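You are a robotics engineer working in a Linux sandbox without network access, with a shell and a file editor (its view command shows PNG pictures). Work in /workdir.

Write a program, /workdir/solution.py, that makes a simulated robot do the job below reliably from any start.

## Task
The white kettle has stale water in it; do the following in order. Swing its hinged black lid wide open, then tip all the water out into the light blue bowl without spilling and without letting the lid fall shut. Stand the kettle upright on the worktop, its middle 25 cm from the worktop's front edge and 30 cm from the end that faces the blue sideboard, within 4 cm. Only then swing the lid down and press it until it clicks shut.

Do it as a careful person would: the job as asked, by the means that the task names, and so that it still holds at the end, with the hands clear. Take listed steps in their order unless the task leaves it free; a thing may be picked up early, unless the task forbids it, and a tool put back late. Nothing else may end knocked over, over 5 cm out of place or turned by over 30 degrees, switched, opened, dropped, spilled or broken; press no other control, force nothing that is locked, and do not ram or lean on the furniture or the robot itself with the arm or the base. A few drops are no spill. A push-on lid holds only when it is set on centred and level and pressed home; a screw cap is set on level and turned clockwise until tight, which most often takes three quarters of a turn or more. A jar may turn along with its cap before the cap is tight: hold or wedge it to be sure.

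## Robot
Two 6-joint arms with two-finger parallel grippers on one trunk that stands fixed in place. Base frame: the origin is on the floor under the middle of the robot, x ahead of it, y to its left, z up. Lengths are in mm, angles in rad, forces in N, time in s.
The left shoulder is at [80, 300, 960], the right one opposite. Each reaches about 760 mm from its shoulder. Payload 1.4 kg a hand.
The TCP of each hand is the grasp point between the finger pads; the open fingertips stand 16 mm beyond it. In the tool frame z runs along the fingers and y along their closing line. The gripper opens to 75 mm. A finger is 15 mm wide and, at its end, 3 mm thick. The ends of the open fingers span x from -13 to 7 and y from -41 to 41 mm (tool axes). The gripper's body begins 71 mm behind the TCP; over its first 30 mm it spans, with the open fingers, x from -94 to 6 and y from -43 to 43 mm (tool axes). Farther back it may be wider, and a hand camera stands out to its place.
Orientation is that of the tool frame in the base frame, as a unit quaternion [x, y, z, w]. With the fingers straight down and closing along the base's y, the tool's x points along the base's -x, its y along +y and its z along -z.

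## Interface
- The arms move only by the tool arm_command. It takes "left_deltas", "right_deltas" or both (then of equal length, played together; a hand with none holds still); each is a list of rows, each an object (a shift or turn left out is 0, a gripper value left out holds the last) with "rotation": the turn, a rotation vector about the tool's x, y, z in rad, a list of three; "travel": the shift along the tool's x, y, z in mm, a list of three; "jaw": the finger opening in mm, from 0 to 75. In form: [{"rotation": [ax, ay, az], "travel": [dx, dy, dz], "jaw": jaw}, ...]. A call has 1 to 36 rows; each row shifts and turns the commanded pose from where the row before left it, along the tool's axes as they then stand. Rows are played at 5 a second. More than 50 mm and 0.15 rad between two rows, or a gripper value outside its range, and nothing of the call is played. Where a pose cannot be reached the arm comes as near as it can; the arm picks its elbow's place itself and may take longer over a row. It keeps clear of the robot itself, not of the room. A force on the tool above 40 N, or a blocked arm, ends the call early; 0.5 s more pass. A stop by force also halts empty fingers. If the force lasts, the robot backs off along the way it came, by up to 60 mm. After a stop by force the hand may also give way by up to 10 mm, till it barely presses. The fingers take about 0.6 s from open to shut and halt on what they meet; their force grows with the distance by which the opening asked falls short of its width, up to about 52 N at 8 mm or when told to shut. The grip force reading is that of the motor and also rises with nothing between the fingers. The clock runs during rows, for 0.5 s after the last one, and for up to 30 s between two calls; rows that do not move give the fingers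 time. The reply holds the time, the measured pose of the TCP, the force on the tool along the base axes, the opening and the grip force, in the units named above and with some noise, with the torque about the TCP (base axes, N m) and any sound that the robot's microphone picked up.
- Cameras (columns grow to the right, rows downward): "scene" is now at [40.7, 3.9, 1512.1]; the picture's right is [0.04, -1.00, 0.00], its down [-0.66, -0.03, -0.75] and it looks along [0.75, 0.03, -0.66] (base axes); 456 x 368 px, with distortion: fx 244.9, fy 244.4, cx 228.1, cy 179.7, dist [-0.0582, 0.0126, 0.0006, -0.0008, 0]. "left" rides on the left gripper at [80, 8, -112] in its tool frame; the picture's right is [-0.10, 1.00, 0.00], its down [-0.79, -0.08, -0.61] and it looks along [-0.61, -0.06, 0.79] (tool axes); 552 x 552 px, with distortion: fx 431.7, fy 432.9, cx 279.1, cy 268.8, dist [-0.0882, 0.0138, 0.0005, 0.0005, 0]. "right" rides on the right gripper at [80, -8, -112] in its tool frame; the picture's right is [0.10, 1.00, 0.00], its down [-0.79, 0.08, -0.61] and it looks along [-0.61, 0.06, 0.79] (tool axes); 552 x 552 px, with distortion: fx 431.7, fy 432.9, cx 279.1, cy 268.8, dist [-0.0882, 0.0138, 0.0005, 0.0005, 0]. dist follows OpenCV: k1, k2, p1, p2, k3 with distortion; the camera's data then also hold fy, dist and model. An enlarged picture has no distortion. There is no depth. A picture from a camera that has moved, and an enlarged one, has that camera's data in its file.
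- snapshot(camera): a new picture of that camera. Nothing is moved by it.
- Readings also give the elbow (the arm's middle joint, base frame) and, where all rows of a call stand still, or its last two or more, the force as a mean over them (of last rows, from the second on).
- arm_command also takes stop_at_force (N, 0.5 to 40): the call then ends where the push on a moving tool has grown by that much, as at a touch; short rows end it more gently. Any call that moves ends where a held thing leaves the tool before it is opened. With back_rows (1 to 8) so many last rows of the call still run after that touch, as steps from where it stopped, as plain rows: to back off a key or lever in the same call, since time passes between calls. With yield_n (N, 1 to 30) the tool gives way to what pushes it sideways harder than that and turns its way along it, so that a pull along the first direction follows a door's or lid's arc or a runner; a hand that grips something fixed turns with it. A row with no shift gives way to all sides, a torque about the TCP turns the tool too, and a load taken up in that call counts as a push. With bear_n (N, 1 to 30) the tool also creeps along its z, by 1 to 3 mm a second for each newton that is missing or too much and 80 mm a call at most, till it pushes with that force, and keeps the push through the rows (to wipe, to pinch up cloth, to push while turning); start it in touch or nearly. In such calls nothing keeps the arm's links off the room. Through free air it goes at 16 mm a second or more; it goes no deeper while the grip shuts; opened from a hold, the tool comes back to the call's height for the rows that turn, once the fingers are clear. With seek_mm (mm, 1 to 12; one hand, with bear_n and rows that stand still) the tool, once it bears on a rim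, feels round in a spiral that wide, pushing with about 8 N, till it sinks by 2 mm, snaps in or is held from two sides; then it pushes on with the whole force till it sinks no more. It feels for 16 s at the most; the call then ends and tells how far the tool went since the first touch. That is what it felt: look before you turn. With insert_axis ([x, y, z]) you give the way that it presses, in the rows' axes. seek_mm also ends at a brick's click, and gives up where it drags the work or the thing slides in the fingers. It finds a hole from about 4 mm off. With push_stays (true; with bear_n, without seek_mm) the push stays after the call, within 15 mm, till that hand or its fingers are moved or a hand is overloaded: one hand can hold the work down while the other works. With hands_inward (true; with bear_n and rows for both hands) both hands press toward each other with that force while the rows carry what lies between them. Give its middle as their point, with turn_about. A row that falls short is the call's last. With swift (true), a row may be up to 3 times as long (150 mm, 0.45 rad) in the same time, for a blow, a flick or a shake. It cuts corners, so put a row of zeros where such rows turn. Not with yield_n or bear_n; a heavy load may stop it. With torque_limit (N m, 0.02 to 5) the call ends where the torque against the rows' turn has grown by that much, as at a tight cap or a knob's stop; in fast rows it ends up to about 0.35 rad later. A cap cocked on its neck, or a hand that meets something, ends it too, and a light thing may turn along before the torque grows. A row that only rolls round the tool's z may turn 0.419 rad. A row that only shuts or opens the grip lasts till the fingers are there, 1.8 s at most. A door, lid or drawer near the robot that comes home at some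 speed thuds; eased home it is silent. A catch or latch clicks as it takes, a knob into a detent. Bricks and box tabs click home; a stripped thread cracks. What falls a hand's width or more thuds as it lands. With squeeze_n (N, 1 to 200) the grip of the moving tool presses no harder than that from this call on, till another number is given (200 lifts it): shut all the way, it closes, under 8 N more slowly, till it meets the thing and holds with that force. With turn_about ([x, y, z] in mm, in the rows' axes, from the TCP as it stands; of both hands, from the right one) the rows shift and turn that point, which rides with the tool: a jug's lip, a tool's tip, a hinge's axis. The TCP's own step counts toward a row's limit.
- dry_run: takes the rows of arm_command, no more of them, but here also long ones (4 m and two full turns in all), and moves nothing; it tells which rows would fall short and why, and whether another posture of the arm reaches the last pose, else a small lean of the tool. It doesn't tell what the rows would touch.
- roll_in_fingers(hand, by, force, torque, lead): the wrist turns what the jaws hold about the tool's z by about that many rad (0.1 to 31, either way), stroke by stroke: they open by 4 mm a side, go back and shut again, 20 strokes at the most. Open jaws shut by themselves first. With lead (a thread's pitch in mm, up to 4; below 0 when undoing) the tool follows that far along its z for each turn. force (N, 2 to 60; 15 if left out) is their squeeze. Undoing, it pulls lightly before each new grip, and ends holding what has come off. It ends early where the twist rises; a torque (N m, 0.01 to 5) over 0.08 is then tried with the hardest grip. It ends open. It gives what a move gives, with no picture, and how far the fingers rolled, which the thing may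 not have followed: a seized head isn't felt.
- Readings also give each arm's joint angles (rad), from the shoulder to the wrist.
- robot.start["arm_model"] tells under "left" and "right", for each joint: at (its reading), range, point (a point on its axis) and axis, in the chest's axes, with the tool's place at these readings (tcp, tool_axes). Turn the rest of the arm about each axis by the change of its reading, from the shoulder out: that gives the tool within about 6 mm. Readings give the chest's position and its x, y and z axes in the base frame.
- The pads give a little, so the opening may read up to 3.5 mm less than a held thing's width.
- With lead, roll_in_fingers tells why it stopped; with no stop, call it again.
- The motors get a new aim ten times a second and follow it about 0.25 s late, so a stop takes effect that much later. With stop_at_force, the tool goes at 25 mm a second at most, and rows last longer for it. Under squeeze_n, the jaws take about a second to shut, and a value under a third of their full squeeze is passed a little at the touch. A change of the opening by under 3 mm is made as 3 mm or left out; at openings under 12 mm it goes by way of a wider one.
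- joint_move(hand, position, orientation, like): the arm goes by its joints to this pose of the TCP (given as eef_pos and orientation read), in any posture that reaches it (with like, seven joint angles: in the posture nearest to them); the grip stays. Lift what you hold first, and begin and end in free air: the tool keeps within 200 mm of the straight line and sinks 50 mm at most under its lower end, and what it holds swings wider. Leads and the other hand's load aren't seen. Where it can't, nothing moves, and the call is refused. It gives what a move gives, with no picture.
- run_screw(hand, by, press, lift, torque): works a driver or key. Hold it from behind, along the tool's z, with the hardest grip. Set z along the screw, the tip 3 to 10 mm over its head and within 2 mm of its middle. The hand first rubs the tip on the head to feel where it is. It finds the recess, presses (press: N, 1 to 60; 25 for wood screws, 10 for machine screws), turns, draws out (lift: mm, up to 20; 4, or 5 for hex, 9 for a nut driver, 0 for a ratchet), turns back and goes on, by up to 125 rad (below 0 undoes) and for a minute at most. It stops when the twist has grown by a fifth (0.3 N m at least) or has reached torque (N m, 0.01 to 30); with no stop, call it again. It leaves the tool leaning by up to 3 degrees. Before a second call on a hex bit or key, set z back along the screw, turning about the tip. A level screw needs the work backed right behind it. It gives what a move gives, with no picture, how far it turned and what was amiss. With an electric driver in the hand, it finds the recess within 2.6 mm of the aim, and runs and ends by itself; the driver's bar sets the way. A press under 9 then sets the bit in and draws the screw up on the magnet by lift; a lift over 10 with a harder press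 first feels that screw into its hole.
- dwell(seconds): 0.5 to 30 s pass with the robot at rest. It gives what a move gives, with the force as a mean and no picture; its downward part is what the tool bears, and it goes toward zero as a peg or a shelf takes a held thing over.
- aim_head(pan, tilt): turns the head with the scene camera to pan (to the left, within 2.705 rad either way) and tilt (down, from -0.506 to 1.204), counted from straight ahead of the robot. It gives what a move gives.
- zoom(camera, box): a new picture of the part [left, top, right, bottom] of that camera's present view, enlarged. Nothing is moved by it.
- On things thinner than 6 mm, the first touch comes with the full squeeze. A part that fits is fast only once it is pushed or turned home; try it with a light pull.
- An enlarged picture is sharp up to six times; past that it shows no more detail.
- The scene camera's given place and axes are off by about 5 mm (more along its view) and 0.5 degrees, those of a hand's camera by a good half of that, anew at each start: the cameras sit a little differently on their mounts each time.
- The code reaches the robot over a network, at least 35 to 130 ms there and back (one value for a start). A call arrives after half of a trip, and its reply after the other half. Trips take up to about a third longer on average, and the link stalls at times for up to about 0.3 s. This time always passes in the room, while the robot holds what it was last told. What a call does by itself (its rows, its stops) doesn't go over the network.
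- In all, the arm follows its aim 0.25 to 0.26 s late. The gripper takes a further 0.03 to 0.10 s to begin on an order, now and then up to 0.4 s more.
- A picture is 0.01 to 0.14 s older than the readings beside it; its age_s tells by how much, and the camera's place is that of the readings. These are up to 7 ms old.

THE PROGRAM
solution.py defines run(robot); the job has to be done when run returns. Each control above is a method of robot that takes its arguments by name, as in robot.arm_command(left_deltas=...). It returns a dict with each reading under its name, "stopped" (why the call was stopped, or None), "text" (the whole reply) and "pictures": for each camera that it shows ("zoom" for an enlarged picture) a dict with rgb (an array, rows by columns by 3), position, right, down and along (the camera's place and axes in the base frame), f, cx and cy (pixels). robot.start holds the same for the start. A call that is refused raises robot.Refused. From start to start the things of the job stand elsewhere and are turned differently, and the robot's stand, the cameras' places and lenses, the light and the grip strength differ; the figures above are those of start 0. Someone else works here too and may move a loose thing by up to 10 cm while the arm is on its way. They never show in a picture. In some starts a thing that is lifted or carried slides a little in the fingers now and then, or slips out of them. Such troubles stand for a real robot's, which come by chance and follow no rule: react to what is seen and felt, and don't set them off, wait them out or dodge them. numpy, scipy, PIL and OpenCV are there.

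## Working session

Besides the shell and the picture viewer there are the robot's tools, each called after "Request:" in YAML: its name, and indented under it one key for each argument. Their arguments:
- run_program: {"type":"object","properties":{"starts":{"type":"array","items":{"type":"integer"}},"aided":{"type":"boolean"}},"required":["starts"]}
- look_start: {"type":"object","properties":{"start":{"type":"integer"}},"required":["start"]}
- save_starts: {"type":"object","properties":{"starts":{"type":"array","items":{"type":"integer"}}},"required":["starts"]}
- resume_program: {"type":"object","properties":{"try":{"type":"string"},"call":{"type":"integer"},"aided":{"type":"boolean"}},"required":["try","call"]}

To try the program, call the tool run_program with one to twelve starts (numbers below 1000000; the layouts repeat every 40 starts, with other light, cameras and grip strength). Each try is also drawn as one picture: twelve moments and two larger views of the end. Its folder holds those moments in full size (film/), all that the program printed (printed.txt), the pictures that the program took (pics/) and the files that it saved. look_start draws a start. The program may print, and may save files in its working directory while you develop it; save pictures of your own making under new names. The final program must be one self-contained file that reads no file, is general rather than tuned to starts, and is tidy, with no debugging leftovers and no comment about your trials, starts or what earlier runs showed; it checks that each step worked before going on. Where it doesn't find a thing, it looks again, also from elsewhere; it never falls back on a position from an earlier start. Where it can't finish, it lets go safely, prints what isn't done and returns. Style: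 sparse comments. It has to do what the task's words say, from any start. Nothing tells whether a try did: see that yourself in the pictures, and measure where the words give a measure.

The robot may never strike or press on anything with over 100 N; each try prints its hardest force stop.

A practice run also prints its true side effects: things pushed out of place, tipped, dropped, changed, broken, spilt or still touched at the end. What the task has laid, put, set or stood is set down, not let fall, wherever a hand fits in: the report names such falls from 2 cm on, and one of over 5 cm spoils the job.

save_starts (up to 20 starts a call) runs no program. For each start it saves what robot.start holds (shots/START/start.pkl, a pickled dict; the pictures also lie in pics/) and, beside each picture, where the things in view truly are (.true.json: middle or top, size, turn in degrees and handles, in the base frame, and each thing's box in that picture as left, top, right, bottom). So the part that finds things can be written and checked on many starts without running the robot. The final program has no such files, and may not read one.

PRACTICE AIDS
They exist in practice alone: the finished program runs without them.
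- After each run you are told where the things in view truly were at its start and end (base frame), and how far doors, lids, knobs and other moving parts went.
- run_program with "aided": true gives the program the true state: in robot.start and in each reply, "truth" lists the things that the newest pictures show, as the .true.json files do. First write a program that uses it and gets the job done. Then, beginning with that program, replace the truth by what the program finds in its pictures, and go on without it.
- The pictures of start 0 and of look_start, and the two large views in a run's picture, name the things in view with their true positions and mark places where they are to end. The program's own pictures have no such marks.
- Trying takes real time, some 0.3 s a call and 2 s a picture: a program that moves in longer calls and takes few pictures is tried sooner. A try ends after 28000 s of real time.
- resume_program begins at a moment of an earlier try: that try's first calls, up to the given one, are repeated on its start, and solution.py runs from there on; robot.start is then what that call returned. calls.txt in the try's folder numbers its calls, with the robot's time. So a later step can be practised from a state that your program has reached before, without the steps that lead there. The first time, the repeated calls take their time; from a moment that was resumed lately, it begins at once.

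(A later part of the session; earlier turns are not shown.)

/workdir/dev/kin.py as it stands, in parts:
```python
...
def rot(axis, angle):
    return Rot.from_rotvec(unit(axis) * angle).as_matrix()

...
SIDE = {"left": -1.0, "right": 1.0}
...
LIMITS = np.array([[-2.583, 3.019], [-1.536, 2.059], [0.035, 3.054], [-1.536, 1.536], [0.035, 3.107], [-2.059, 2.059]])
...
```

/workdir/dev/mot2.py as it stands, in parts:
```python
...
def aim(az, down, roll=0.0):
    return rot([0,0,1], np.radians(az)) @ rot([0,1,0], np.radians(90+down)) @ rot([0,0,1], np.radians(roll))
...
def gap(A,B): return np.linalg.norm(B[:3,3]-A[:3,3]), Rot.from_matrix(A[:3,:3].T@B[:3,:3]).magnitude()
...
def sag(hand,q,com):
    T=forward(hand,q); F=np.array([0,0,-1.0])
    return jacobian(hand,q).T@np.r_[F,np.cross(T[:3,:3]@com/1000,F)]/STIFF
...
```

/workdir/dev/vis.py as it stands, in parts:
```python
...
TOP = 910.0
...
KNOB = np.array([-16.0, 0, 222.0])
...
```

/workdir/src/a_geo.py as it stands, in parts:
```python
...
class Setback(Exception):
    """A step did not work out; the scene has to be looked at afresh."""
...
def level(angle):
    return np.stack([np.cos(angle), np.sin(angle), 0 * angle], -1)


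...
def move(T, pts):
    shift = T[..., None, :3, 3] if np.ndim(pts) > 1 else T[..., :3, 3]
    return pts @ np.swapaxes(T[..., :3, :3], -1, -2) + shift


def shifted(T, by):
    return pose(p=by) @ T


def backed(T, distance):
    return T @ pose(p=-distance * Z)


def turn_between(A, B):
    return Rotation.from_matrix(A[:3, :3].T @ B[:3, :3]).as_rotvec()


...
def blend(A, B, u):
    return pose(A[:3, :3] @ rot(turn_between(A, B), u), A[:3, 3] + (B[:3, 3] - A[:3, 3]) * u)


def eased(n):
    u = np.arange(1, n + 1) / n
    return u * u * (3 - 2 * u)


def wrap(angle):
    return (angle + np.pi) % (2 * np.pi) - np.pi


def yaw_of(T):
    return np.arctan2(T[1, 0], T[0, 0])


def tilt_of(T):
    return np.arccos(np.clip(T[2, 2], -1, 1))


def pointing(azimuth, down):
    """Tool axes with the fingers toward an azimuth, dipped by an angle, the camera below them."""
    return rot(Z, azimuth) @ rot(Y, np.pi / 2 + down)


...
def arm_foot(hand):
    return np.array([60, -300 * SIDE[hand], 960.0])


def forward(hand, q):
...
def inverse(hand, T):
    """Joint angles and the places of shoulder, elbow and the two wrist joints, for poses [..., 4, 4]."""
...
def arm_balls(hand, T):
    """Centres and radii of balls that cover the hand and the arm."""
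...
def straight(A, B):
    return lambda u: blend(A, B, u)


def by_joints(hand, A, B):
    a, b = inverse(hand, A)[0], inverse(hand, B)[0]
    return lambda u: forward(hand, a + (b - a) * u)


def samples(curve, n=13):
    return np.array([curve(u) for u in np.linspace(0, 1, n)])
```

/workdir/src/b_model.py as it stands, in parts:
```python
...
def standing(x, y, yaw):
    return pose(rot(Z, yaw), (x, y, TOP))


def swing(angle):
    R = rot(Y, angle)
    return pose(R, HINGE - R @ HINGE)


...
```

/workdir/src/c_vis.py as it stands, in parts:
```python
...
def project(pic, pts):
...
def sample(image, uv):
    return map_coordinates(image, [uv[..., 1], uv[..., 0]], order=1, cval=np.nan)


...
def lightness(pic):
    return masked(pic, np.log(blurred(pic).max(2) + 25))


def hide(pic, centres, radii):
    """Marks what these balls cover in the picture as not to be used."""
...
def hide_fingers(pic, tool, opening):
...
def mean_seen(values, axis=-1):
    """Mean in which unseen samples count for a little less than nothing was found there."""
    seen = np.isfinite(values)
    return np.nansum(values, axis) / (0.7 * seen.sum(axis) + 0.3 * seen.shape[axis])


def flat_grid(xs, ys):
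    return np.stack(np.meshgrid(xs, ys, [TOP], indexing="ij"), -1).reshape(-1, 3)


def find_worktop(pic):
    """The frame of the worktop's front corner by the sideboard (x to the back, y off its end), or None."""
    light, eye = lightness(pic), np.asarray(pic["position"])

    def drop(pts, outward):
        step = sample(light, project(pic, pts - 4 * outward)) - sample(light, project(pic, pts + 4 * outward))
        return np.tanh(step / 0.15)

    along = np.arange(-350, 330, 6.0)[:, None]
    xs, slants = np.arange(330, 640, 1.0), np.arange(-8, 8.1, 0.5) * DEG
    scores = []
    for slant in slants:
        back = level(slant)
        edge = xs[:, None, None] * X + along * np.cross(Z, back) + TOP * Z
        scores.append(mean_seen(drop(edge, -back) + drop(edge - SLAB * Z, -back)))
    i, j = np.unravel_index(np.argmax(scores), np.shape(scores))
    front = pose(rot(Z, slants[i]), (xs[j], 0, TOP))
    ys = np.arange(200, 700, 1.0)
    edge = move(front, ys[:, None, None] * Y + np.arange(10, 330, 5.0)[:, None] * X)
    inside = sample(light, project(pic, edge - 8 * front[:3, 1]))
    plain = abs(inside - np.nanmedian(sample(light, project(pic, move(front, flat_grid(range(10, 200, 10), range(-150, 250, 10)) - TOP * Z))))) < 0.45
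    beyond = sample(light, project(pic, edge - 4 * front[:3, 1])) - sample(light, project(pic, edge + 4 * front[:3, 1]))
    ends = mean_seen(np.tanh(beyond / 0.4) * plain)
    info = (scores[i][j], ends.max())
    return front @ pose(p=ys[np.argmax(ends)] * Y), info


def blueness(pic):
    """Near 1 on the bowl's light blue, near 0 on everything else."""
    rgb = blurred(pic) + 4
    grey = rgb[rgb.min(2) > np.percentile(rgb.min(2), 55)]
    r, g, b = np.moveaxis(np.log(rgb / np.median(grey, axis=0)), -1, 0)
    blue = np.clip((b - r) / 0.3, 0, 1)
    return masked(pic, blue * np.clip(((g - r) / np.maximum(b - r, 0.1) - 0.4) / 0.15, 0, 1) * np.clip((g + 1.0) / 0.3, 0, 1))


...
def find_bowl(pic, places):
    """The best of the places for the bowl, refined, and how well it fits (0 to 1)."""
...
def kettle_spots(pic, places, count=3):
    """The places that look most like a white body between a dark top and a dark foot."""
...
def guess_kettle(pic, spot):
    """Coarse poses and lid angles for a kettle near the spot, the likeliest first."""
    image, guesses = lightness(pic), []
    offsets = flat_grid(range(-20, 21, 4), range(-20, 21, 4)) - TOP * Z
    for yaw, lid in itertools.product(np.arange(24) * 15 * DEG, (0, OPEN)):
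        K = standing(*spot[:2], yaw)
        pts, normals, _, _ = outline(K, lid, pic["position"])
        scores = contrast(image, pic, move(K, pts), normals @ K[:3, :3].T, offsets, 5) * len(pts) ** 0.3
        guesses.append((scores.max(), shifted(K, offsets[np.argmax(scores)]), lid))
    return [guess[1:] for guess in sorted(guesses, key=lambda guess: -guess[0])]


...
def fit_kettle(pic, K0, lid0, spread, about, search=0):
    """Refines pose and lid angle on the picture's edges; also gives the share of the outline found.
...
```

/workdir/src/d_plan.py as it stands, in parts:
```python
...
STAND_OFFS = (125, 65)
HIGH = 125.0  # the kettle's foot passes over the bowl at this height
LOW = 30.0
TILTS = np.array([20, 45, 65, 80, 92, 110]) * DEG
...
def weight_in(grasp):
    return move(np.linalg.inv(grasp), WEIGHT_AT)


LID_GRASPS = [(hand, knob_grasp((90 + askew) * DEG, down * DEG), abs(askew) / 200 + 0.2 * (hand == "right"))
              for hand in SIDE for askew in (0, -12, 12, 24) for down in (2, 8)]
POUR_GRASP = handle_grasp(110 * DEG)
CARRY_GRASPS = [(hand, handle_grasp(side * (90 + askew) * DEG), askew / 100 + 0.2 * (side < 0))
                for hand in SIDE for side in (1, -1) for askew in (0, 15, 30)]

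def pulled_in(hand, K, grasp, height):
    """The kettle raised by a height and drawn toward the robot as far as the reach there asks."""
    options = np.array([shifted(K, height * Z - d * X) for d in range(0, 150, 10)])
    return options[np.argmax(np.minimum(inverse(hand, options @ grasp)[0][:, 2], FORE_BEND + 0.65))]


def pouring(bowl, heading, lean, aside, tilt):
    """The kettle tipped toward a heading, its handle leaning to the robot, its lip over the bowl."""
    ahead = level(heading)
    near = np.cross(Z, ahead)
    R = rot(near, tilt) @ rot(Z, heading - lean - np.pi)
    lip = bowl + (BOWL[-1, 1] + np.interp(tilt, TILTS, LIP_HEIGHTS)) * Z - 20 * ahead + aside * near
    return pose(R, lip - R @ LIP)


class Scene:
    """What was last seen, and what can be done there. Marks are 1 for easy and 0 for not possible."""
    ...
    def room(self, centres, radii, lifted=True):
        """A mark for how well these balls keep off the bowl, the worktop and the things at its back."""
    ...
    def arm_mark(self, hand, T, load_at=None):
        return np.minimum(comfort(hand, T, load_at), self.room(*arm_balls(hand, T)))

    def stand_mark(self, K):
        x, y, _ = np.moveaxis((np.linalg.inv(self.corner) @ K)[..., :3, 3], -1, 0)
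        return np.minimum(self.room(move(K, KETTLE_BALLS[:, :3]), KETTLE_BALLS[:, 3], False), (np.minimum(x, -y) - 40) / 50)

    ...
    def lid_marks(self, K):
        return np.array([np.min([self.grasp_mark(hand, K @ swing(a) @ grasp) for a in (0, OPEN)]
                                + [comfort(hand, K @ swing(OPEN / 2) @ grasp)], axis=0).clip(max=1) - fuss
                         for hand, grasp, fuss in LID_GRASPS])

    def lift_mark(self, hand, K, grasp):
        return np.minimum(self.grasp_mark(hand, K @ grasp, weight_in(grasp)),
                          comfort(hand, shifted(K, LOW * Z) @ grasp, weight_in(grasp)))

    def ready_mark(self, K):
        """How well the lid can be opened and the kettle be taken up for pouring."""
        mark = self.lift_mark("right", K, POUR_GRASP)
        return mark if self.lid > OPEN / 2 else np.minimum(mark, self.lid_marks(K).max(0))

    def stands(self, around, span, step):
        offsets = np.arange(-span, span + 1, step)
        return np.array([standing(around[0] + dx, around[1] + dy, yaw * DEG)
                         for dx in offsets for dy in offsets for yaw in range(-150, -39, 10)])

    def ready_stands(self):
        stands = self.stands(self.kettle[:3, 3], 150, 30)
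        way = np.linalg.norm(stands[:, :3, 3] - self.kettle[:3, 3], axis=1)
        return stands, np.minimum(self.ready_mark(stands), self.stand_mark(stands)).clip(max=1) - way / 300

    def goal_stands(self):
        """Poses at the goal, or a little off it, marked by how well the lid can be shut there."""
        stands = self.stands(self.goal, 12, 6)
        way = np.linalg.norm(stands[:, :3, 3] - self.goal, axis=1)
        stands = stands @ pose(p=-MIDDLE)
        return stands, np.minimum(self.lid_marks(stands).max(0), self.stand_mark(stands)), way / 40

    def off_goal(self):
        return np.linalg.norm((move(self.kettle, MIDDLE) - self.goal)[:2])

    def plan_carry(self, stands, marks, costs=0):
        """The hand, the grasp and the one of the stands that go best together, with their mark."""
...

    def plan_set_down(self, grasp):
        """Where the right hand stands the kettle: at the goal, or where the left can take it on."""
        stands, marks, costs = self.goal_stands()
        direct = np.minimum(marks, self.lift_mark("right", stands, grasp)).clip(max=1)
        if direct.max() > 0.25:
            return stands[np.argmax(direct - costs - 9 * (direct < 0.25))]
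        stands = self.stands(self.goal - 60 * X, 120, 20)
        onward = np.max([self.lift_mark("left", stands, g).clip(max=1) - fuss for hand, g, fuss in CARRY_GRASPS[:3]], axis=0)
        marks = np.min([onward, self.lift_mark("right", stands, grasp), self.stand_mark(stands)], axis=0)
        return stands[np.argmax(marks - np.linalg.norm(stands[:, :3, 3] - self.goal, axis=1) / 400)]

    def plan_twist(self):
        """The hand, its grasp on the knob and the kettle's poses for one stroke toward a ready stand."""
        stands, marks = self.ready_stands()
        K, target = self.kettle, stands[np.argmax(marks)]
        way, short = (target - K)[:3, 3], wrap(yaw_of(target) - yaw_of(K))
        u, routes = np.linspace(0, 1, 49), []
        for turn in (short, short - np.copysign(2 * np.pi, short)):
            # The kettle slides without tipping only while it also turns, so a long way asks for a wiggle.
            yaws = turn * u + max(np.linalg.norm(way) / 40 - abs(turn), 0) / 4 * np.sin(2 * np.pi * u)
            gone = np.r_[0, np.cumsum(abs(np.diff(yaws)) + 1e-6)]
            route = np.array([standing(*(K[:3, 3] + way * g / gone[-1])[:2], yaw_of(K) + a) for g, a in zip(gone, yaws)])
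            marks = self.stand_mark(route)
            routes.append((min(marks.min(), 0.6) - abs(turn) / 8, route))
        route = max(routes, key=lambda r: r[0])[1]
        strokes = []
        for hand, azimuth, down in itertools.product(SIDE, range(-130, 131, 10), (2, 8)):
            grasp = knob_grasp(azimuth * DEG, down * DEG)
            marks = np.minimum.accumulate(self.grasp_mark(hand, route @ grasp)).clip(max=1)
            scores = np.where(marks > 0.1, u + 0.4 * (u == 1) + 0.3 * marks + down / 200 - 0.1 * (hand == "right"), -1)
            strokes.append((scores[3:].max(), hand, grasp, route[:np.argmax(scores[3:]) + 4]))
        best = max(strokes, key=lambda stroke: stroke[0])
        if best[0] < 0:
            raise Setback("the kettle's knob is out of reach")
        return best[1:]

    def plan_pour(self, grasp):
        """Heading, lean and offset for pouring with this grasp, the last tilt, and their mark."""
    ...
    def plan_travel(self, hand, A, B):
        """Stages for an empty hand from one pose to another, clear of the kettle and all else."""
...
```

View /workdir/view/a.png

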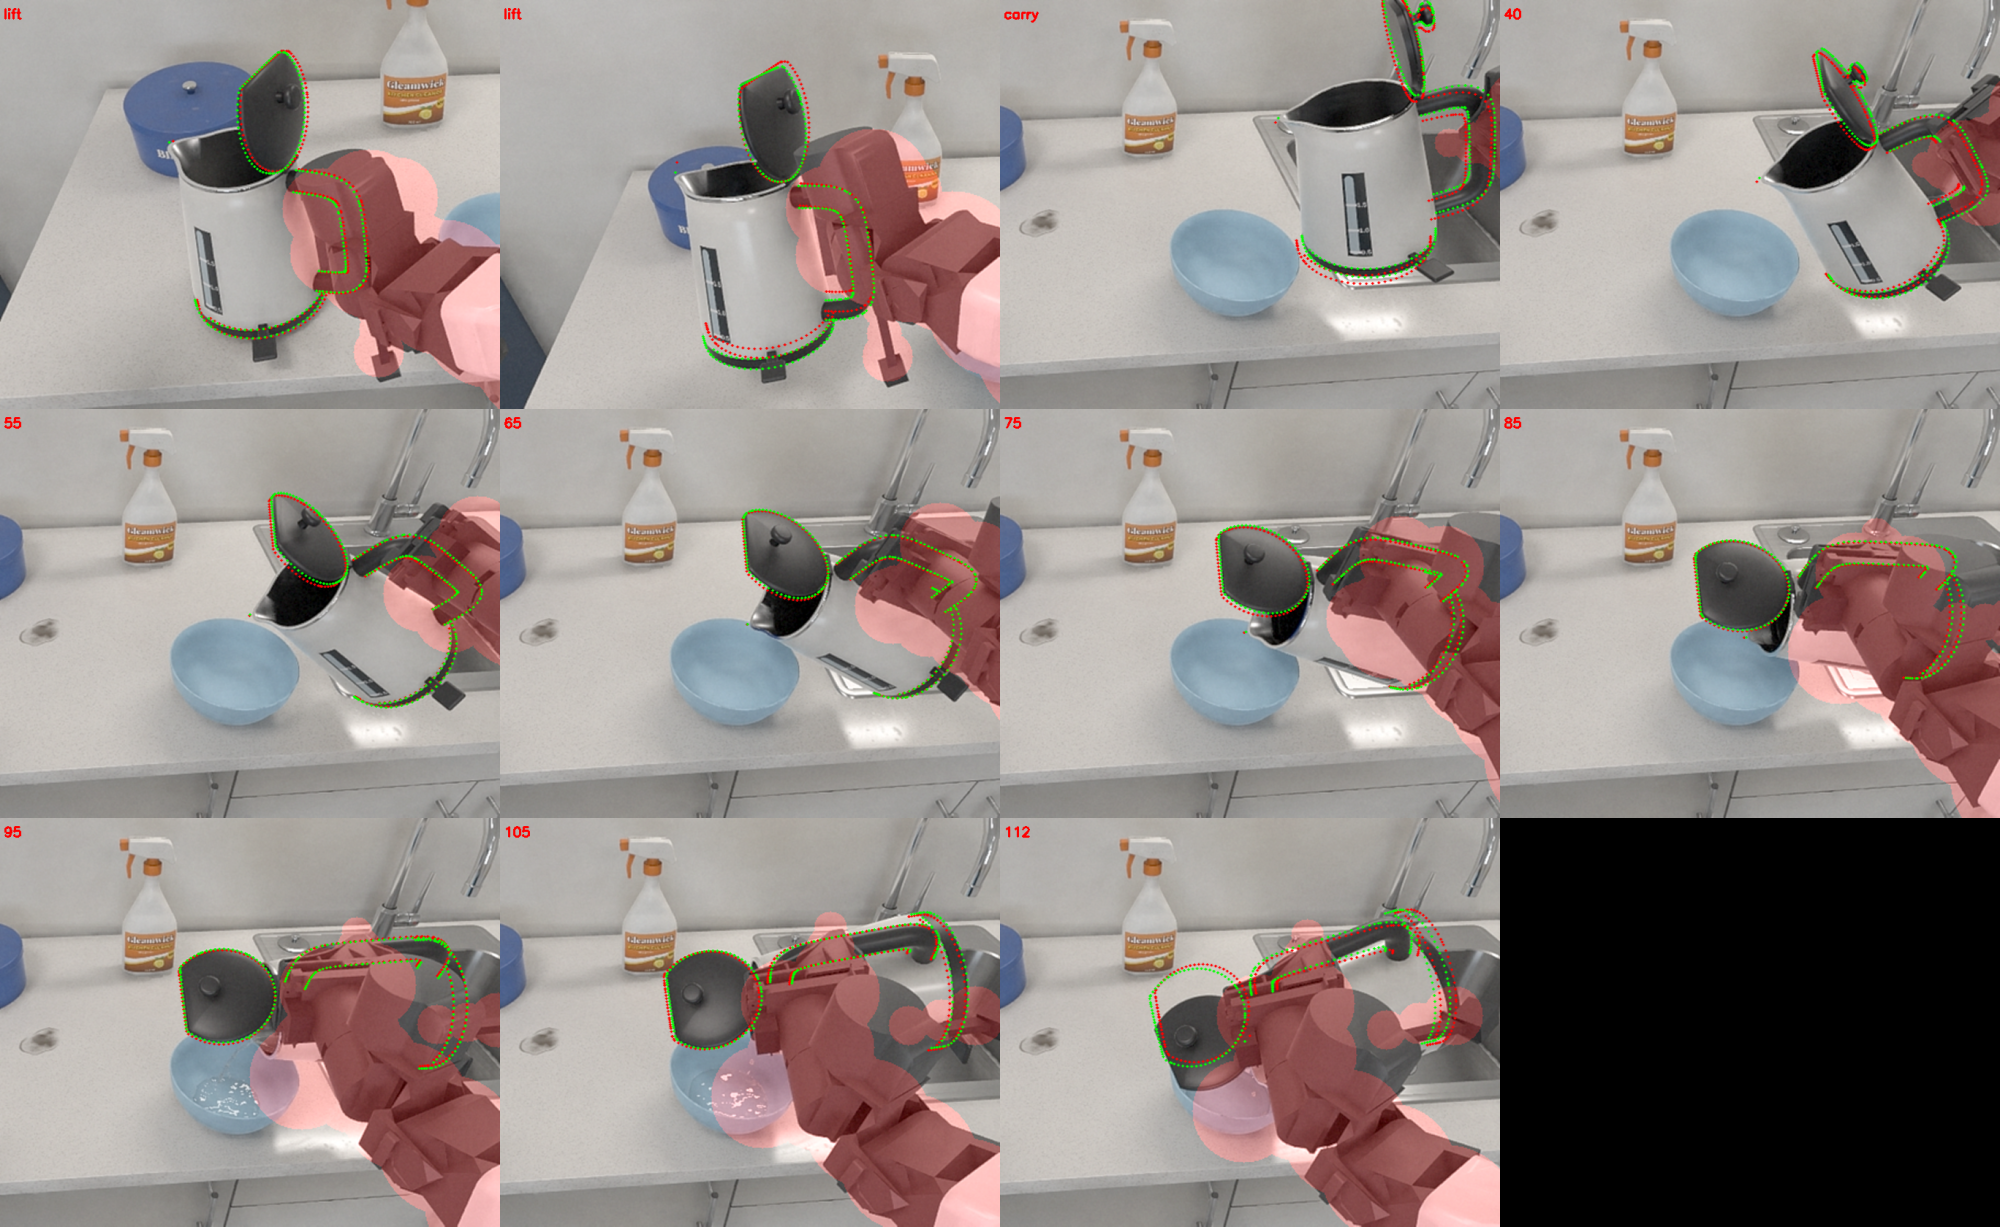

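```bash
cd /workdir && python3 - <<'E'
import re
s=open('src/c_vis.py').read()
a=s.index('def find_worktop'); b=s.index('def blueness')
s=s[:a]+'''def find_worktop(pic):
    """The frame of the worktop's front corner by the sideboard (x to the back, y off its end), and its score."""
    light = lightness(pic)

    def drop(pts, outward, scale):
        step = sample(light, project(pic, pts - 4 * outward)) - sample(light, project(pic, pts + 4 * outward))
        return np.tanh(step / scale)

    along = np.arange(-350, 330, 6.0)[:, None]
    xs, slants = np.arange(330, 640, 1.0), np.arange(-8, 8.1, 0.5) * DEG
    fronts = []
    for back in level(slants):
        edge = xs[:, None, None] * X + along * np.cross(Z, back) + TOP * Z
        fronts.append(mean_seen(drop(edge, -back, 0.15) + drop(edge - SLAB * Z, -back, 0.15)) / 2)
    i, j = np.unravel_index(np.argmax(fronts), np.shape(fronts))
    front = pose(rot(Z, slants[i]), (xs[j], 0, TOP))
    middle = move(front, flat_grid(range(10, 200, 10), range(-150, 250, 10)) - TOP * Z)
    ys, outward = np.arange(200, 700, 1.0), front[:3, 1]
    edge = move(front, ys[:, None, None] * Y + np.arange(10, 330, 5.0)[:, None] * X)
    shade = sample(light, project(pic, edge - 8 * outward)) - np.nanmedian(sample(light, project(pic, middle)))
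    ends = mean_seen(drop(edge, outward, 0.4) * (abs(shade) < 0.45))
    return front @ pose(p=ys[np.argmax(ends)] * Y), min(fronts[i][j], ends.max())


'''+s[b:]
s=s.replace("itertools.product(np.arange(24) * 15 * DEG, (0, OPEN))","itertools.product(np.arange(24) * 15 * DEG, (0, OPEN / 2, OPEN))")
open('src/c_vis.py','w').write(s)
E
cat > src/e_arm.py <<'E'
# ---------------------------------------------------------------- moving

class Link:
    """Calls the robot and keeps its latest readings."""

    def __init__(self, robot):
        self.robot, self.reading = robot, dict(robot.start)

    def __call__(self, control, **arguments):
        try:
            reply = getattr(self.robot, control)(**arguments)
        except self.robot.Refused as refusal:
            raise Setback(f"{control} was refused: {refusal}")
        self.reading.update(reply)
        return reply


class Arm:
    """The joints are soft, so the command is bent against the load and against the miss that is left."""

    def __init__(self, link, hand):
        self.link, self.hand = link, hand
        self.aim = self.command = self.pose
        self.load, self.load_at, self.trim = 0.0, np.zeros(3), np.zeros(6)
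        self.grasp = None  # the tool in the kettle's frame, while the handle is held
        self.clicked = False
        self.park = pose(pointing(-SIDE[hand] * 50 * DEG, 20 * DEG),
                         arm_foot(hand) + 330 * level(-SIDE[hand] * 50 * DEG) + 170 * Z)

    def read(self, name):
        return self.link.reading[f"{self.hand}_{name}"]

    @property
    def pose(self):
        return pose(Rotation.from_quat(self.read("orientation")).as_matrix(), self.read("eef_pos"))

    @property
    def kettle(self):
        return self.pose @ np.linalg.inv(self.grasp)

    def holds(self):
        return abs(self.read("gripper_width") - THICK) < 4.5

    def bent(self, T, load, trim):
        q = inverse(self.hand, T)[0] - load * sag(self.hand, T, self.load_at) + trim
        return forward(self.hand, np.clip(q, LIMITS[:, 0] + 0.015, LIMITS[:, 1] - 0.015))

    def set_command(self):
        """Puts the command where the aim asks for it, whatever a stop has made of it."""
        self.command = self.bent(self.aim, self.load, self.trim)
        self.link("joint_move", hand=self.hand, position=self.command[:3, 3].tolist(), like=self.read("joint angles"),
                  orientation=Rotation.from_matrix(self.command[:3, :3]).as_quat().tolist())

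    def send(self, commands, jaw=None, **options):
        rows = []
        for target in commands:
            start, (distance, turn) = self.command, gap(self.command, target)
            count = int(max(distance / 48, turn / 0.145)) + 1
            for i in range(count):
                last, self.command = self.command, blend(start, target, (i + 1) / count)
                rows.append({"travel": (last[:3, :3].T @ (self.command - last)[:3, 3]).tolist(),
                             "rotation": turn_between(last, self.command).tolist()})
        if jaw is not None:
            rows[0]["jaw"] = jaw
        for i in range(0, len(rows), 36):
            reply = self.link("arm_command", **{f"{self.hand}_deltas": rows[i:i + 36]}, **options)
            self.clicked |= "click" in reply["text"]
            if not reply["stopped"] and "out of reach" not in reply["text"]:
                continue
            if self.load > 0.3 and self.holds():
                return self.set_command()
            self.aim = self.command = self.pose
            self.load, self.trim = 0.0, np.zeros(6)
            raise Setback(reply["stopped"] or "a pose was out of reach")

    def glide(self, curve, pace=1.0, jaw=None, load=None, trim=None):
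        """Follows a curve of poses from rest to rest, while load and trim go over to new values."""
        marks = samples(curve)
        rows = sum(max(d / 16, a / 0.055) for d, a in map(gap, marks, marks[1:])) / pace
        loads = self.load, self.load if load is None else load
        trims = self.trim, self.trim if trim is None else trim
        rows += 8 * abs(loads[1] - loads[0])
        calls = int(rows / 30) + 1
        for call in range(calls):
            commands = []
            for u in (call + eased(max(int(rows / calls), 4))) / calls:
                self.aim, self.load, self.trim = curve(u), *(a + (b - a) * u for a, b in (loads, trims))
                commands.append(self.bent(self.aim, self.load, self.trim))
            if self.load > 0.3:
                # A sagging arm counts as blocked unless it comes to rest from below.
                dips = np.r_[np.linspace(15, 0, 7)[:len(commands)][::-1], 10.5, 4.5, 0]
                commands += commands[-1:] * 3
                commands[-len(dips):] = [shifted(T, -d * Z) for T, d in zip(commands[-len(dips):], dips)]
            self.send(commands, jaw)

    def go(self, T, **options):
        self.glide(straight(self.aim, T), **options)

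    def corrected(self, gain):
        """Load and trim that would take this share off the present miss."""
        miss = inverse(self.hand, self.aim)[0] - inverse(self.hand, self.pose)[0]
        give = sag(self.hand, self.aim, self.load_at)
        more = -miss @ give / (give @ give) if self.load > 0.3 else 0.0
        return {"load": np.clip(self.load + gain * more, 0, 1.6),
                "trim": np.clip(self.trim + gain * (miss + more * give), -0.12, 0.12)}

    def jaws(self, opening, **options):
        self.send([self.command], opening, **options)

    def let_go(self, opening):
        """Takes the strain off the joints, so that the hand does not spring, and opens the fingers."""
        self.grasp = None
        self.go(self.pose, load=0.0, trim=np.zeros(6))
        self.jaws(opening)


E
cat > src/f_job.py <<'E'
# ---------------------------------------------------------------- the job

VIEWS = ((-0.12, 0.72), (0.3, 0.78), (-0.5, 0.78), (0.1, 0.6))
NEAR_GOAL = 19.0
SLIPS = [pose(R, BAR - R @ BAR) for R in [rot(axis, angle * DEG) for axis, angles in
                                          ((Z, (9, -9, 18, -18, 28, -28)), (Y, (-8, -16)), (X, (8, -8, 16, -16)))
                                          for angle in angles]] + [pose(p=-d * Z) for d in (15, 30)]


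class Job:
    def __init__(self, robot):
        self.link = Link(robot)
        self.arms = {hand: Arm(self.link, hand) for hand in SIDE}
        self.scene = self.overview = self.view = self.corner = None
        self.emptied = self.latched = False

    # -- looking

    def without_robot(self, pic):
        pic = dict(pic)
        for arm in self.arms.values():
            centres, radii = arm_balls(arm.hand, arm.pose)
            hide(pic, centres, radii + 4)
        return pic

    def turn_head(self, view):
        if view != self.view:
            self.link("aim_head", pan=view[0], tilt=view[1])
        self.view = view
        self.overview = self.without_robot(self.link("snapshot", camera="scene")["pictures"]["scene"])

    def close_up(self, point, size):
        height, width = self.overview["rgb"].shape[:2]
        depth = (point - self.overview["position"]) @ self.overview["along"]
        half = np.minimum(self.overview["f"] * size / depth * np.array([1.24, 1]), [width / 2, height / 2])
        middle = np.clip(project(self.overview, point), half, [width, height] - half)
        box = np.r_[middle - half, middle + half].round().astype(int).tolist()
        return self.without_robot(self.link("zoom", camera="scene", box=box)["pictures"]["zoom"])

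    def places(self):
        return move(self.corner, flat_grid(range(40, 420, 8), range(-950, -30, 8)) - TOP * Z)

    def find_kettle(self):
        for spot in kettle_spots(self.overview, self.places()):
            pic = self.close_up(spot + 140 * Z, 200)
            fits = [fit_kettle(pic, K, lid, [15, 15, 2, 0.005, 0.005, 0.2, 0.25], K[:3, 3])
                    for K, lid in guess_kettle(pic, spot)[:5]]
            K, lid, share = max(fits, key=lambda fit: fit[2])
            if share > 0.5:
                return standing(*K[:2, 3], yaw_of(K)), np.clip(lid, 0, OPEN)
        return None

    def look(self):
        """Finds the worktop, the bowl and the kettle, if need be with the head turned elsewhere."""
        bowl = kettle = None
        for view in VIEWS:
            self.turn_head(view)
            if self.corner is None:
                corner, score = find_worktop(self.overview)
                if score < 0.3:
                    continue
                self.corner = corner
            if bowl is None:
                place, score = find_bowl(self.overview, self.places())
                bowl = place if score > 0.3 else None
            kettle = kettle or self.find_kettle()
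            if bowl is not None and kettle:
                self.scene = Scene(self.corner, bowl, *kettle)
                if view != VIEWS[0]:
                    self.turn_head(VIEWS[0])
                return
        raise Setback("the worktop, the bowl or the upright kettle is not to be seen")

    def watch(self, arm, bowl_too=False):
        """Sees how the kettle sits in the hand, and where the bowl is now."""
        middle = move(arm.kettle, 130 * Z + 20 * X)
        pic = self.close_up((middle + self.scene.bowl + 50 * Z) / 2, 300) if bowl_too else self.close_up(middle, 220)
        K, tcp, spread = arm.kettle, arm.pose[:3, 3], [7, 7, 7, 0.08, 0.08, 0.08, 0.05]
        fits = [fit_kettle(pic, K, self.scene.lid, spread, tcp, 15)]
        if fits[0][2] < 0.55:
            fits += [fit_kettle(pic, K @ slip, self.scene.lid, spread, tcp, 15) for slip in SLIPS]
        K, _, share = max(fits, key=lambda fit: fit[2])
        if share > 0.4:
            arm.grasp = np.linalg.inv(K) @ arm.pose
            arm.load_at = weight_in(arm.grasp)
        if bowl_too:
            hide(pic, move(arm.kettle, KETTLE_BALLS[:, :3]), KETTLE_BALLS[:, 3] + 14)
            near = flat_grid(*(np.arange(-150, 151, 8) + c for c in self.scene.bowl[:2]))
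            place, score = find_bowl(pic, near)
            if score > 0.25:
                self.scene.bowl = place

    # -- taking and leaving

    def travel(self, arm, T, jaw=None):
        for stage in self.scene.plan_travel(arm.hand, arm.aim, T) if self.scene else [T]:
            arm.glide(by_joints(arm.hand, arm.aim, stage), pace=1.6, jaw=jaw, trim=np.zeros(6))

    def take(self, arm, grasp, on_lid, opening, squeeze):
        """Closes in by the hand's camera and grips; gives the kettle's pose and lid angle as the arm reads them."""
        K, lid = self.scene.kettle, self.scene.lid

        def target(distance):
            return backed(K @ swing(lid * on_lid) @ grasp, distance)

        self.travel(arm, target(STAND_OFFS[0]), jaw=75)
        for distance, shift, turn, search in zip(STAND_OFFS, (9, 4), (0.05, 0.02), (51, 12)):
            if distance < STAND_OFFS[0]:
                arm.go(target(distance))
            pic = dict(self.link("snapshot", camera=arm.hand)["pictures"][arm.hand])
            hide_fingers(pic, arm.pose, arm.read("gripper_width"))
            K, lid, share = fit_kettle(pic, K, lid, [shift] * 3 + [turn] * 3 + [0.01], arm.pose[:3, 3], search)
            if share < 0.4:
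                raise Setback("the kettle is no longer where it was seen")
        arm.go(target(25), jaw=opening, pace=0.7)
        arm.go(target(0), pace=0.4, **arm.corrected(0.9))
        if gap(arm.pose, arm.aim)[0] > 12:
            raise Setback("the fingers met something on their way in")
        arm.jaws(0, squeeze_n=squeeze)
        if not arm.holds():
            raise Setback("the fingers missed their hold")
        return K, lid

    def withdraw(self, arm):
        """Stands down what the hand carries, lets go and parks the arm out of the view."""
        if gap(arm.aim, arm.park)[0] < 1:
            return
        if arm.grasp is not None and arm.holds():
            self.stand_down(arm, self.scene.plan_set_down(arm.hand, arm.grasp))
        if arm.read("gripper_width") < 38:
            arm.let_go(50)
        if arm.aim[2, 2] < -0.9:
            arm.go(pose(pointing(0, 70 * DEG), arm_foot(arm.hand) + (190, -30 * SIDE[arm.hand], 90)), pace=2)
        elif arm.aim[0, 3] > 380:
            arm.go(backed(arm.aim, 100))
        self.travel(arm, arm.park)
        arm.set_command()

    def take_up(self, arm, grasp):
        self.take(arm, grasp, False, 55, 200)
        K = self.scene.kettle
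        arm.grasp = np.linalg.inv(K) @ arm.aim
        arm.load_at = weight_in(arm.grasp)
        arm.go(shifted(arm.aim, LOW * Z), load=0.85 if self.emptied else 1.0, pace=0.5)
        self.watch(arm)
        self.bring(arm, shifted(K, LOW * Z))
        self.watch(arm)

    def bring(self, arm, K, pace=0.8):
        """Moves the held kettle straight to a pose."""
        self.steer(arm, lambda start: straight(start, K), pace)

    def steer(self, arm, path, pace):
        """Moves the held kettle along path(its present pose), taking off the miss on the way."""
        if not arm.holds():
            raise Setback("the kettle has slipped from the fingers")
        curve = path(arm.aim @ np.linalg.inv(arm.grasp))
        arm.glide(lambda u: curve(u) @ arm.grasp, pace=pace, **arm.corrected(0.6))

    def stand_down(self, arm, K):
        """Brings the held kettle over a stand, above the bowl if it is high, and lowers it onto it."""
        if arm.kettle[2, 3] > TOP + 2.5 * LOW:
            now = arm.kettle
            self.bring(arm, pose(rot(Z, yaw_of(K)), (*now[:2, 3], max(now[2, 3], TOP + HIGH))) if tilt_of(now) > 30 * DEG else now)
            self.bring(arm, self.scene.over(arm.hand, K, arm.grasp))
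        for height in (LOW + 10, LOW / 2):
            self.watch(arm)
            self.bring(arm, shifted(K, height * Z), pace=0.6)
        arm.go(shifted(K, -2 * Z) @ arm.grasp, load=0.0, pace=0.3)
        self.scene.kettle = K
        arm.let_go(55)

    # -- the steps

    def twist(self):
        """One stroke that turns and slides the kettle on the worktop, held by its knob."""
        hand, grasp, route = self.scene.plan_twist()
        arm = self.arms[hand]
        K, _ = self.take(arm, grasp, True, 45, 200)
        top, held = move(K, KNOB[2] * Z), arm.aim
        steps = np.c_[route[:, :3, 3] - route[0, :3, 3], np.unwrap([yaw_of(T) for T in route]) - yaw_of(route[0])]

        def stroke(u):
            *shift, turn = (np.interp(u, np.linspace(0, 1, len(steps)), column) for column in steps.T)
            return pose(rot(Z, turn), top + shift - rot(Z, turn) @ top) @ held

        arm.glide(stroke, pace=0.8)
        self.scene.kettle = route[-1]
        arm.let_go(45)

    def carry(self, *stands):
        hand, grasp, K = self.scene.plan_carry(*stands)
        self.take_up(self.arms[hand], grasp)
        self.stand_down(self.arms[hand], K)

    def make_ready(self):
        """Turns or moves the kettle till its lid and its handle are in easy reach."""
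        if self.scene.lid < 8 * DEG and self.scene.plan_twist():
            self.twist()
        else:
            self.carry(*self.scene.ready_stands())

    def swing_lid(self, to):
        """Takes the lid by its knob and swings it; gives the arm, still holding, and its pose by lid angle."""
        marks = self.scene.lid_marks(self.scene.kettle)
        hand, grasp, _ = LID_GRASPS[np.argmax(marks)]
        arm = self.arms[hand]
        K, lid = self.take(arm, grasp, True, 42, 25)
        arm.clicked = False
        arm.glide(lambda u: K @ swing(lid + (to - lid) * u) @ grasp, pace=0.8)
        if not arm.holds():
            raise Setback("the knob has slipped from the fingers")
        self.scene.lid = np.clip(to, 0, OPEN)
        return arm

    def open_lid(self):
        self.swing_lid(OPEN + 3 * DEG).let_go(45)

    def shut_lid(self):
        arm = self.swing_lid(2 * DEG)
        arm.load_at = np.zeros(3)
        for press in (0.35, 0.55, 0.7):
            arm.go(arm.aim, load=-press)
            if arm.clicked:
                break
        self.latched = arm.clicked
        arm.let_go(45)
        if not self.latched:
            raise Setback("the lid did not click")

    def pour(self):
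        arm, scene = self.arms["right"], self.scene
        self.take_up(arm, POUR_GRASP)
        self.bring(arm, scene.over("right", scene.kettle, arm.grasp))
        self.turn_head(self.view)
        hide(self.overview, move(arm.kettle, KETTLE_BALLS[:, :3]), KETTLE_BALLS[:, 3] + 14)
        place, score = find_bowl(self.overview, self.places())
        if score > 0.3:
            scene.bowl = place
        self.watch(arm)
        (heading, lean, aside, last), _ = scene.plan_pour(arm.grasp)

        def tip(start, end, pace):
            def path(K):
                first = pouring(scene.bowl, heading, lean, aside, start)
                return lambda u: blend(K, first, min(3 * u, 1)) @ np.linalg.inv(first) @ pouring(
                    scene.bowl, heading, lean, aside, start + (end - start) * u)
            self.steer(arm, path, pace)

        self.bring(arm, pouring(scene.bowl, heading, lean, aside, TILTS[0]))
        tilts = np.r_[TILTS[0], np.array([42, 60, 72, 82, 90, 97, 103]) * DEG, last]
        for start, end in zip(tilts, tilts[1:]):
            self.watch(arm, bowl_too=start < 65 * DEG)
            tip(start, end, 0.7 if end < 65 * DEG else 0.3)
        time.sleep(4)
        self.watch(arm)
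        self.emptied = tilt_of(arm.kettle) > 101 * DEG
        tip(last, 70 * DEG, 0.6)
        tip(70 * DEG, TILTS[0], 0.8)
        self.watch(arm)
        self.stand_down(arm, scene.plan_set_down("right", arm.grasp))

    def next_step(self):
        """The step that is due by what was last seen, or None when all is done."""
        scene = self.scene
        if not self.emptied:
            if scene.ready_mark(scene.kettle) < 0.35:
                return self.make_ready
            return self.open_lid if scene.lid < OPEN - 7 * DEG else self.pour
        if self.latched and scene.lid < 8 * DEG and scene.off_goal() < 30:
            return None
        if scene.off_goal() > NEAR_GOAL or scene.lid_marks(scene.kettle).max() < 0:
            return lambda: self.carry(*scene.goal_stands())
        return self.shut_lid


def run(robot):
    job, setbacks = Job(robot), 0
    for _ in range(24):
        try:
            for arm in job.arms.values():
                job.withdraw(arm)
            if setbacks > 7:
                break
            job.look()
            step = job.next_step()
            if step is None:
                print("Done: the kettle is empty, stands on its place, and its lid has clicked shut.")
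                return
            step()
        except Setback as setback:
            setbacks += 1
            print(f"Setback: {setback}.")
    print("Not done:", "standing the kettle on its place and shutting the lid." if job.emptied else
          "emptying the kettle, standing it on its place and shutting the lid.")
E
python3 - <<'E'
s=open('/workdir/src/d_plan.py').read()
a=s.index('def pulled_in'); b=s.index('def pouring')
s=s[:a]+s[b:]
s=s.replace('''    def stands(self, around''','''    def over(self, hand, K, grasp):
        """A pose high enough to pass the bowl, as nearly above a stand as reach and room allow."""
        shifts = np.array([d * level(a * DEG) for d in range(0, 160, 15) for a in (150, 180, 210, 240)])
        ways = np.array([[shifted(K, shift * u + (LOW + (HIGH - LOW) * u) * Z) for u in (0.25, 0.5, 0.75, 1)] for shift in shifts])
        marks = np.minimum(self.arm_mark(hand, ways @ grasp, weight_in(grasp)),
                           self.room(move(ways, KETTLE_BALLS[:, :3]), KETTLE_BALLS[:, 3], False))
        scores = marks.clip(max=0.7).mean(1) + marks.clip(max=0.7).min(1) - np.linalg.norm(shifts, axis=1) / 600
        return ways[np.argmax(scores), -1]

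    def stands(self, around''')
s=s.replace('''    def plan_set_down(self, grasp):
        """Where the right hand stands the kettle: at the goal, or where the left can take it on."""''','''    def plan_set_down(self, hand, grasp):
        """Where this hand stands the kettle: at the goal, or where the left hand can take it on."""''')
s=s.replace('self.lift_mark("right", stands, grasp)).clip','self.lift_mark(hand, stands, grasp)).clip')
s=s.replace('- fuss for hand, g, fuss in CARRY_GRASPS[:3]]','- fuss for _, g, fuss in CARRY_GRASPS[:3]]')
s=s.replace('np.min([onward, self.lift_mark("right", stands, grasp)','np.min([onward, self.lift_mark(hand, stands, grasp)')
s=s.replace('''        if best[0] < 0:
            raise Setback("the kettle's knob is out of reach")
        return best[1:]
''','''        return best[1:] if best[0] > 0 else None
''')
s=s.replace("for one stroke toward a ready stand.","for one stroke toward a ready stand, or None.")
open('/workdir/src/d_plan.py','w').write(s)
E
cat > /tmp/t2.py <<'E'
exec(open('/workdir/dev/lib.py').read())
L=pickle.load(open('/workdir/dev/layouts.pkl','rb'))
fix={2:450,3:450,8:450,20:450,25:450,28:450,31:450,33:450,36:450,38:400}
def show(K): return f"({K[0,3]:.0f},{K[1,3]:.0f},{yaw_of(K)/DEG:.0f})"
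def way(sc,h,A,B,g):
    Ks=samples(straight(A,B)); return min(sc.room(move(Ks,KETTLE_BALLS[:,:3]),KETTLE_BALLS[:,3],False).min(),sc.arm_mark(h,Ks@g,weight_in(g)).min())
for s,l in L.items():
    W=pose(p=(430 if l['W'][0,3]<455 else 480, fix.get(s,round((l['W'][1,3]-5)/50)*50),TOP))
    sc=Scene(W,np.r_[l['B'][:2],TOP],l['K'],0.0); t0=time.time(); out=f"{s} K{show(sc.kettle)} B{l['B'][:2]} g{sc.goal[:2]} |"
    for i in range(5):
        m=sc.ready_mark(sc.kettle)
        if m>0.35: break
        p=sc.plan_twist()
        if p: h,g,route=p; sc.kettle=route[-1]; out+=f" {h[0]}{len(route)}->{show(sc.kettle)} c{sc.stand_mark(route).min():.1f}"
        else: h,g,K=sc.plan_carry(*sc.ready_stands()); out+=f" CARRY {h[0]}{show(K)} w{way(sc,h,shifted(sc.kettle,LOW*Z),shifted(K,LOW*Z),g):.1f}"; sc.kettle=K
    out+=f" ready {m:.1f} lid#{np.argmax(sc.lid_marks(sc.kettle))} |"; sc.lid=OPEN
    g=POUR_GRASP; o,m=sc.plan_pour(g); H=sc.over('right',sc.kettle,g); P=pouring(sc.bowl,*o[:3],TILTS[0])
    out+=f" w{way(sc,'right',shifted(sc.kettle,LOW*Z),H,g):.1f} w{way(sc,'right',H,P,g):.1f} pour {o[0]/DEG:.0f} {o[1]/DEG:.0f} {o[2]:.0f} {o[3]/DEG:.0f} m{m:.2f} |"
    sc.kettle=sc.plan_set_down('right',g); H=sc.over('right',sc.kettle,g)
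    out+=f" w{way(sc,'right',P,H,g):.1f} w{way(sc,'right',shifted(sc.kettle,LOW*Z),H,g):.1f} down {show(sc.kettle)} off {sc.off_goal():.0f} m{sc.lift_mark('right',sc.kettle,g):.1f}"
    if sc.off_goal()>19:
        h,g,K=sc.plan_carry(*sc.goal_stands()); w=way(sc,h,shifted(sc.kettle,LOW*Z),shifted(K,LOW*Z),g); sc.kettle=K; out+=f" {h[0]} {show(K)} off {sc.off_goal():.0f} w{w:.1f}"
    print(out,f"lid {sc.lid_marks(sc.kettle).max():.1f} t{time.time()-t0:.1f}")
E
python3 /tmp/t2.py
```

```text
0 K(585,284,7) B[549.0, -199.0] g[680. 150.] | l49->(585,254,-90) c1.5 ready 1.0 lid#0 | w0.8 w0.8 pour 92 0 0 109 m0.80 | w0.8 w0.8 down (670,158,-100) off 13 m1.0 lid 1.0 t1.1
1 K(589,268,-88) B[545.0, -112.0] g[680. 150.] | ready 0.6 lid#0 | w0.6 w0.8 pour 92 0 0 109 m0.80 | w0.7 w0.7 down (676,158,-100) off 8 m0.8 lid 1.0 t0.4
2 K(623,92,-160) B[709.0, -234.0] g[730. 150.] | l49->(623,92,-120) c2.1 ready 1.0 lid#0 | w1.4 w1.3 pour 78 10 22 105 m0.80 | w0.8 w0.8 down (690,130,-110) off 56 m1.0 l (729,163,-110) off 6 w1.0 lid 0.9 t1.3
3 K(642,130,47) B[781.0, -139.0] g[730. 150.] | l26->(642,130,-40) c1.4 l49->(642,130,-120) c1.9 ready 1.0 lid#0 | w0.8 w0.8 pour 85 20 22 105 m0.47 | w0.8 w0.8 down (690,130,-110) off 56 m1.0 l (729,163,-110) off 6 w1.0 lid 0.9 t1.9
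4 K(597,71,17) B[545.0, -221.0] g[680. 150.] | l36->(597,71,-83) c1.3 ready 0.6 lid#4 | w0.7 w1.3 pour 70 0 0 109 m0.80 | w0.8 w0.8 down (670,158,-100) off 13 m1.0 lid 1.0 t1.0
5 K(626,122,-180) B[661.0, -86.0] g[680. 150.] | l49->(626,122,-120) c1.4 ready 1.0 lid#0 | w0.8 w0.8 pour 92 10 0 105 m0.80 | w1.0 w0.7 down (676,164,-100) off 6 m0.7 lid 1.0 t1.0
7 K(584,231,-73) B[639.0, -210.0] g[680. 150.] | ready 0.8 lid#0 | w0.7 w0.7 pour 85 0 22 109 m0.80 | w0.8 w0.8 down (670,158,-100) off 13 m1.0 lid 1.0 t0.4
8 K(649,181,80) B[654.0, -160.0] g[730. 150.] | l25->(649,181,-10) c1.3 l49->(649,181,-100) c1.3 ready 1.0 lid#0 | w0.9 w0.9 pour 85 5 22 109 m0.80 | w0.8 w0.8 down (690,130,-110) off 56 m1.0 l (729,163,-110) off 6 w1.0 lid 0.9 t1.9
9 K(623,-10,156) B[673.0, -303.0] g[680.  50.] | r24->(623,-10,-169) c1.8 l49->(623,-10,-130) c1.9 ready 1.0 lid#0 | w1.9 w1.3 pour 70 5 22 109 m0.75 | w0.7 w0.7 down (685,63,-110) off 0 m1.7 lid 0.9 t1.7
10 K(716,110,-174) B[585.0, -252.0] g[730. 150.] | CARRY l(686,110,-120) w1.1 ready 1.0 lid#0 | w0.8 w0.8 pour 70 0 0 109 m0.80 | w0.8 w0.8 down (690,130,-110) off 56 m1.0 l (729,163,-110) off 6 w1.0 lid 0.9 t1.8
11 K(511,66,-54) B[547.0, -226.0] g[680. 150.] | l49->(541,66,-120) c0.8 ready 1.0 lid#0 | w2.6 w1.3 pour 70 0 0 109 m0.80 | w0.8 w0.8 down (670,158,-100) off 13 m1.0 lid 1.0 t1.0
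12 K(586,135,-145) B[564.0, -171.0] g[680. 150.] | l49->(586,135,-120) c2.3 ready 1.0 lid#0 | w1.3 w1.3 pour 92 0 0 109 m0.80 | w0.8 w0.8 down (670,158,-100) off 13 m1.0 lid 1.0 t1.0
13 K(632,70,162) B[721.0, -295.0] g[680.  50.] | l49->(632,70,-120) c1.7 ready 1.0 lid#0 | w1.5 w0.9 pour 78 10 22 105 m0.80 | w0.7 w0.7 down (685,63,-110) off 0 m1.7 lid 0.9 t1.0
14 K(534,247,-3) B[660.0, -111.0] g[680. 150.] | l40->(534,247,-90) c1.3 ready 1.0 lid#0 | w0.7 w0.7 pour 92 5 22 109 m0.70 | w0.8 w0.8 down (670,158,-100) off 13 m1.0 lid 1.0 t1.0
15 K(636,236,-169) B[629.0, -177.0] g[680. 150.] | l49->(606,206,-110) c1.6 ready 1.0 lid#0 | w0.7 w0.7 pour 85 5 0 109 m0.80 | w0.8 w0.8 down (670,158,-100) off 13 m1.0 lid 1.0 t1.0
16 K(566,163,130) B[643.0, -137.0] g[680. 150.] | l13->(566,163,160) c1.9 r14->(566,163,-176) c1.9 l49->(566,163,-110) c1.9 ready 1.0 lid#0 | w1.4 w0.9 pour 92 5 0 109 m0.74 | w0.8 w0.8 down (670,158,-100) off 13 m1.0 lid 1.0 t2.4
17 K(555,146,47) B[544.0, -205.0] g[680. 150.] | l28->(555,146,-41) c1.7 l49->(555,146,-110) c1.7 ready 1.0 lid#0 | w1.8 w1.3 pour 92 0 0 109 m0.80 | w0.8 w0.8 down (670,158,-100) off 13 m1.0 lid 1.0 t1.7
18 K(585,62,86) B[731.0, -218.0] g[680.  50.] | l21->(585,62,150) c1.8 l49->(585,62,-120) c2.3 ready 1.0 lid#0 | w2.2 w1.0 pour 78 15 0 105 m0.73 | w0.7 w0.7 down (685,63,-110) off 0 m1.7 lid 0.9 t1.7
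19 K(635,137,-174) B[561.0, -128.0] g[680. 100.] | l49->(635,137,-120) c1.6 ready 1.0 lid#0 | w0.7 w0.7 pour 92 0 0 109 m0.80 | w1.0 w0.8 down (687,112,-120) off 0 m1.1 lid 1.0 t1.0Traceback (most recent call last):
  File "/tmp/t2.py", line 15, in <module>
    else: h,g,K=sc.plan_carry(*sc.ready_stands()); out+=f" CARRY {h[0]}{show(K)} w{way(sc,h,shifted(sc.kettle,LOW*Z),shifted(K,LOW*Z),g):.1f}"; sc.kettle=K
                ~~~~~~~~~~~~~^^^^^^^^^^^^^^^^^^^^
  File "/workdir/src/d_plan.py", line 123, in plan_carry
    raise Setback("no hand can carry the kettle from where it stands")
Setback: no hand can carry the kettle from where it stands
```

```bash
cd /workdir && cat > /tmp/t5.py <<'E'
exec(open('/workdir/dev/lib.py').read())
def show(K): return f"({K[0,3]:.0f},{K[1,3]:.0f},{yaw_of(K)/DEG:.0f})"
sc=Scene(pose(p=(480,450,TOP)),np.r_[740,-222,TOP],standing(662,121,62*DEG),0.0)
for i in range(4):
    p=sc.plan_twist()
    if not p: break
    sc.kettle=p[2][-1]; print(p[0],len(p[2]),show(sc.kettle),np.degrees(np.arctan2(p[1][1,2],p[1][0,2])))
for x,y in ((662,121),(716,110),(740,60),(640,0),(700,250),(760,150)):
    out=''
    for yaw in range(-180,180,15):
        sc.kettle=standing(x,y,yaw*DEG)
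        p=sc.plan_twist()
        c=max(sc.lift_mark(h,sc.kettle,g) for h,g,f in CARRY_GRASPS)
        out+=f" {yaw}:{'R' if sc.ready_mark(sc.kettle)>0.35 else ''}{(p[0][0]+str(round(wrap(yaw_of(p[2][-1])-yaw*DEG)/DEG))) if p else '-'}{'C' if c>0 else ''}"
    print(x,y,out)
E
python3 /tmp/t5.py
```

```text
left 22 (662,121,140) -119.99999999999999
left 5 (662,121,148) -130.0
left 4 (662,121,154) -130.0
left 4 (662,121,159) -130.0
662 121  -180:l60C -165:l45C -150:l30C -135:l15C -120:Rl0C -105:Rl-15C -90:Rl-30C -75:l-45C -60:l-60 -45:l-75 -30:l-90 -15:l-96 0:l-90 15:l-87 30:l-94 45:l-89 60:l-82C 75:l72C 90:l59C 105:l45C 120:l30C 135:l13C 150:l6C 165:-C
716 110  -180:-C -165:l45C -150:l30C -135:l15C -120:Rl0C -105:Rl-15C -90:l-30C -75:l-45 -60:l-60 -45:l-66 -30:l-75 -15:l-66 0:l-57 15:l-51 30:l-62 45:l-55 60:l-45 75:l34C 90:l44C 105:l20C 120:l7C 135:-C 150:-C 165:-C
740 60  -180:-C -165:-C -150:-C -135:-C -120:-C -105:-C -90:- -75:- -60:l-35 -45:l-25 -30:l-31 -15:l-41 0:l-33 15:l-24 30:l-17 45:- 60:- 75:- 90:-C 105:-C 120:-C 135:-C 150:-C 165:-C
640 0  -180:l50C -165:l35C -150:l20C -135:Rl5C -120:Rl-10C -105:Rl-25C -90:Rl-40C -75:Rl-55C -60:l-70C -45:l-76 -30:l-71 -15:l-79 0:l-73 15:l-69 30:l-77 45:l66 60:l57C 75:l52C 90:r64C 105:r57C 120:r66C 135:r46C 150:r32C 165:r19C
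700 250  -180:-C -165:l65C -150:l50C -135:l35C -120:l20C -105:l5C -90:l-10C -75:l-25C -60:l-40 -45:l-55 -30:l-70 -15:l-85 0:l-100 15:l-90 30:l-97 45:l-88 60:l-83 75:l-91C 90:l71C 105:l55C 120:l41C 135:l23C 150:l8C 165:-C
760 150  -180:-C -165:-C -150:-C -135:-C -120:-C -105:- -90:- -75:l-36 -60:l-43 -45:l-47 -30:l-36 -15:l-44 0:l-37 15:l-45 30:l-38 45:l-31 60:l-22 75:- 90:-C 105:-C 120:-C 135:-C 150:-C 165:-C
```

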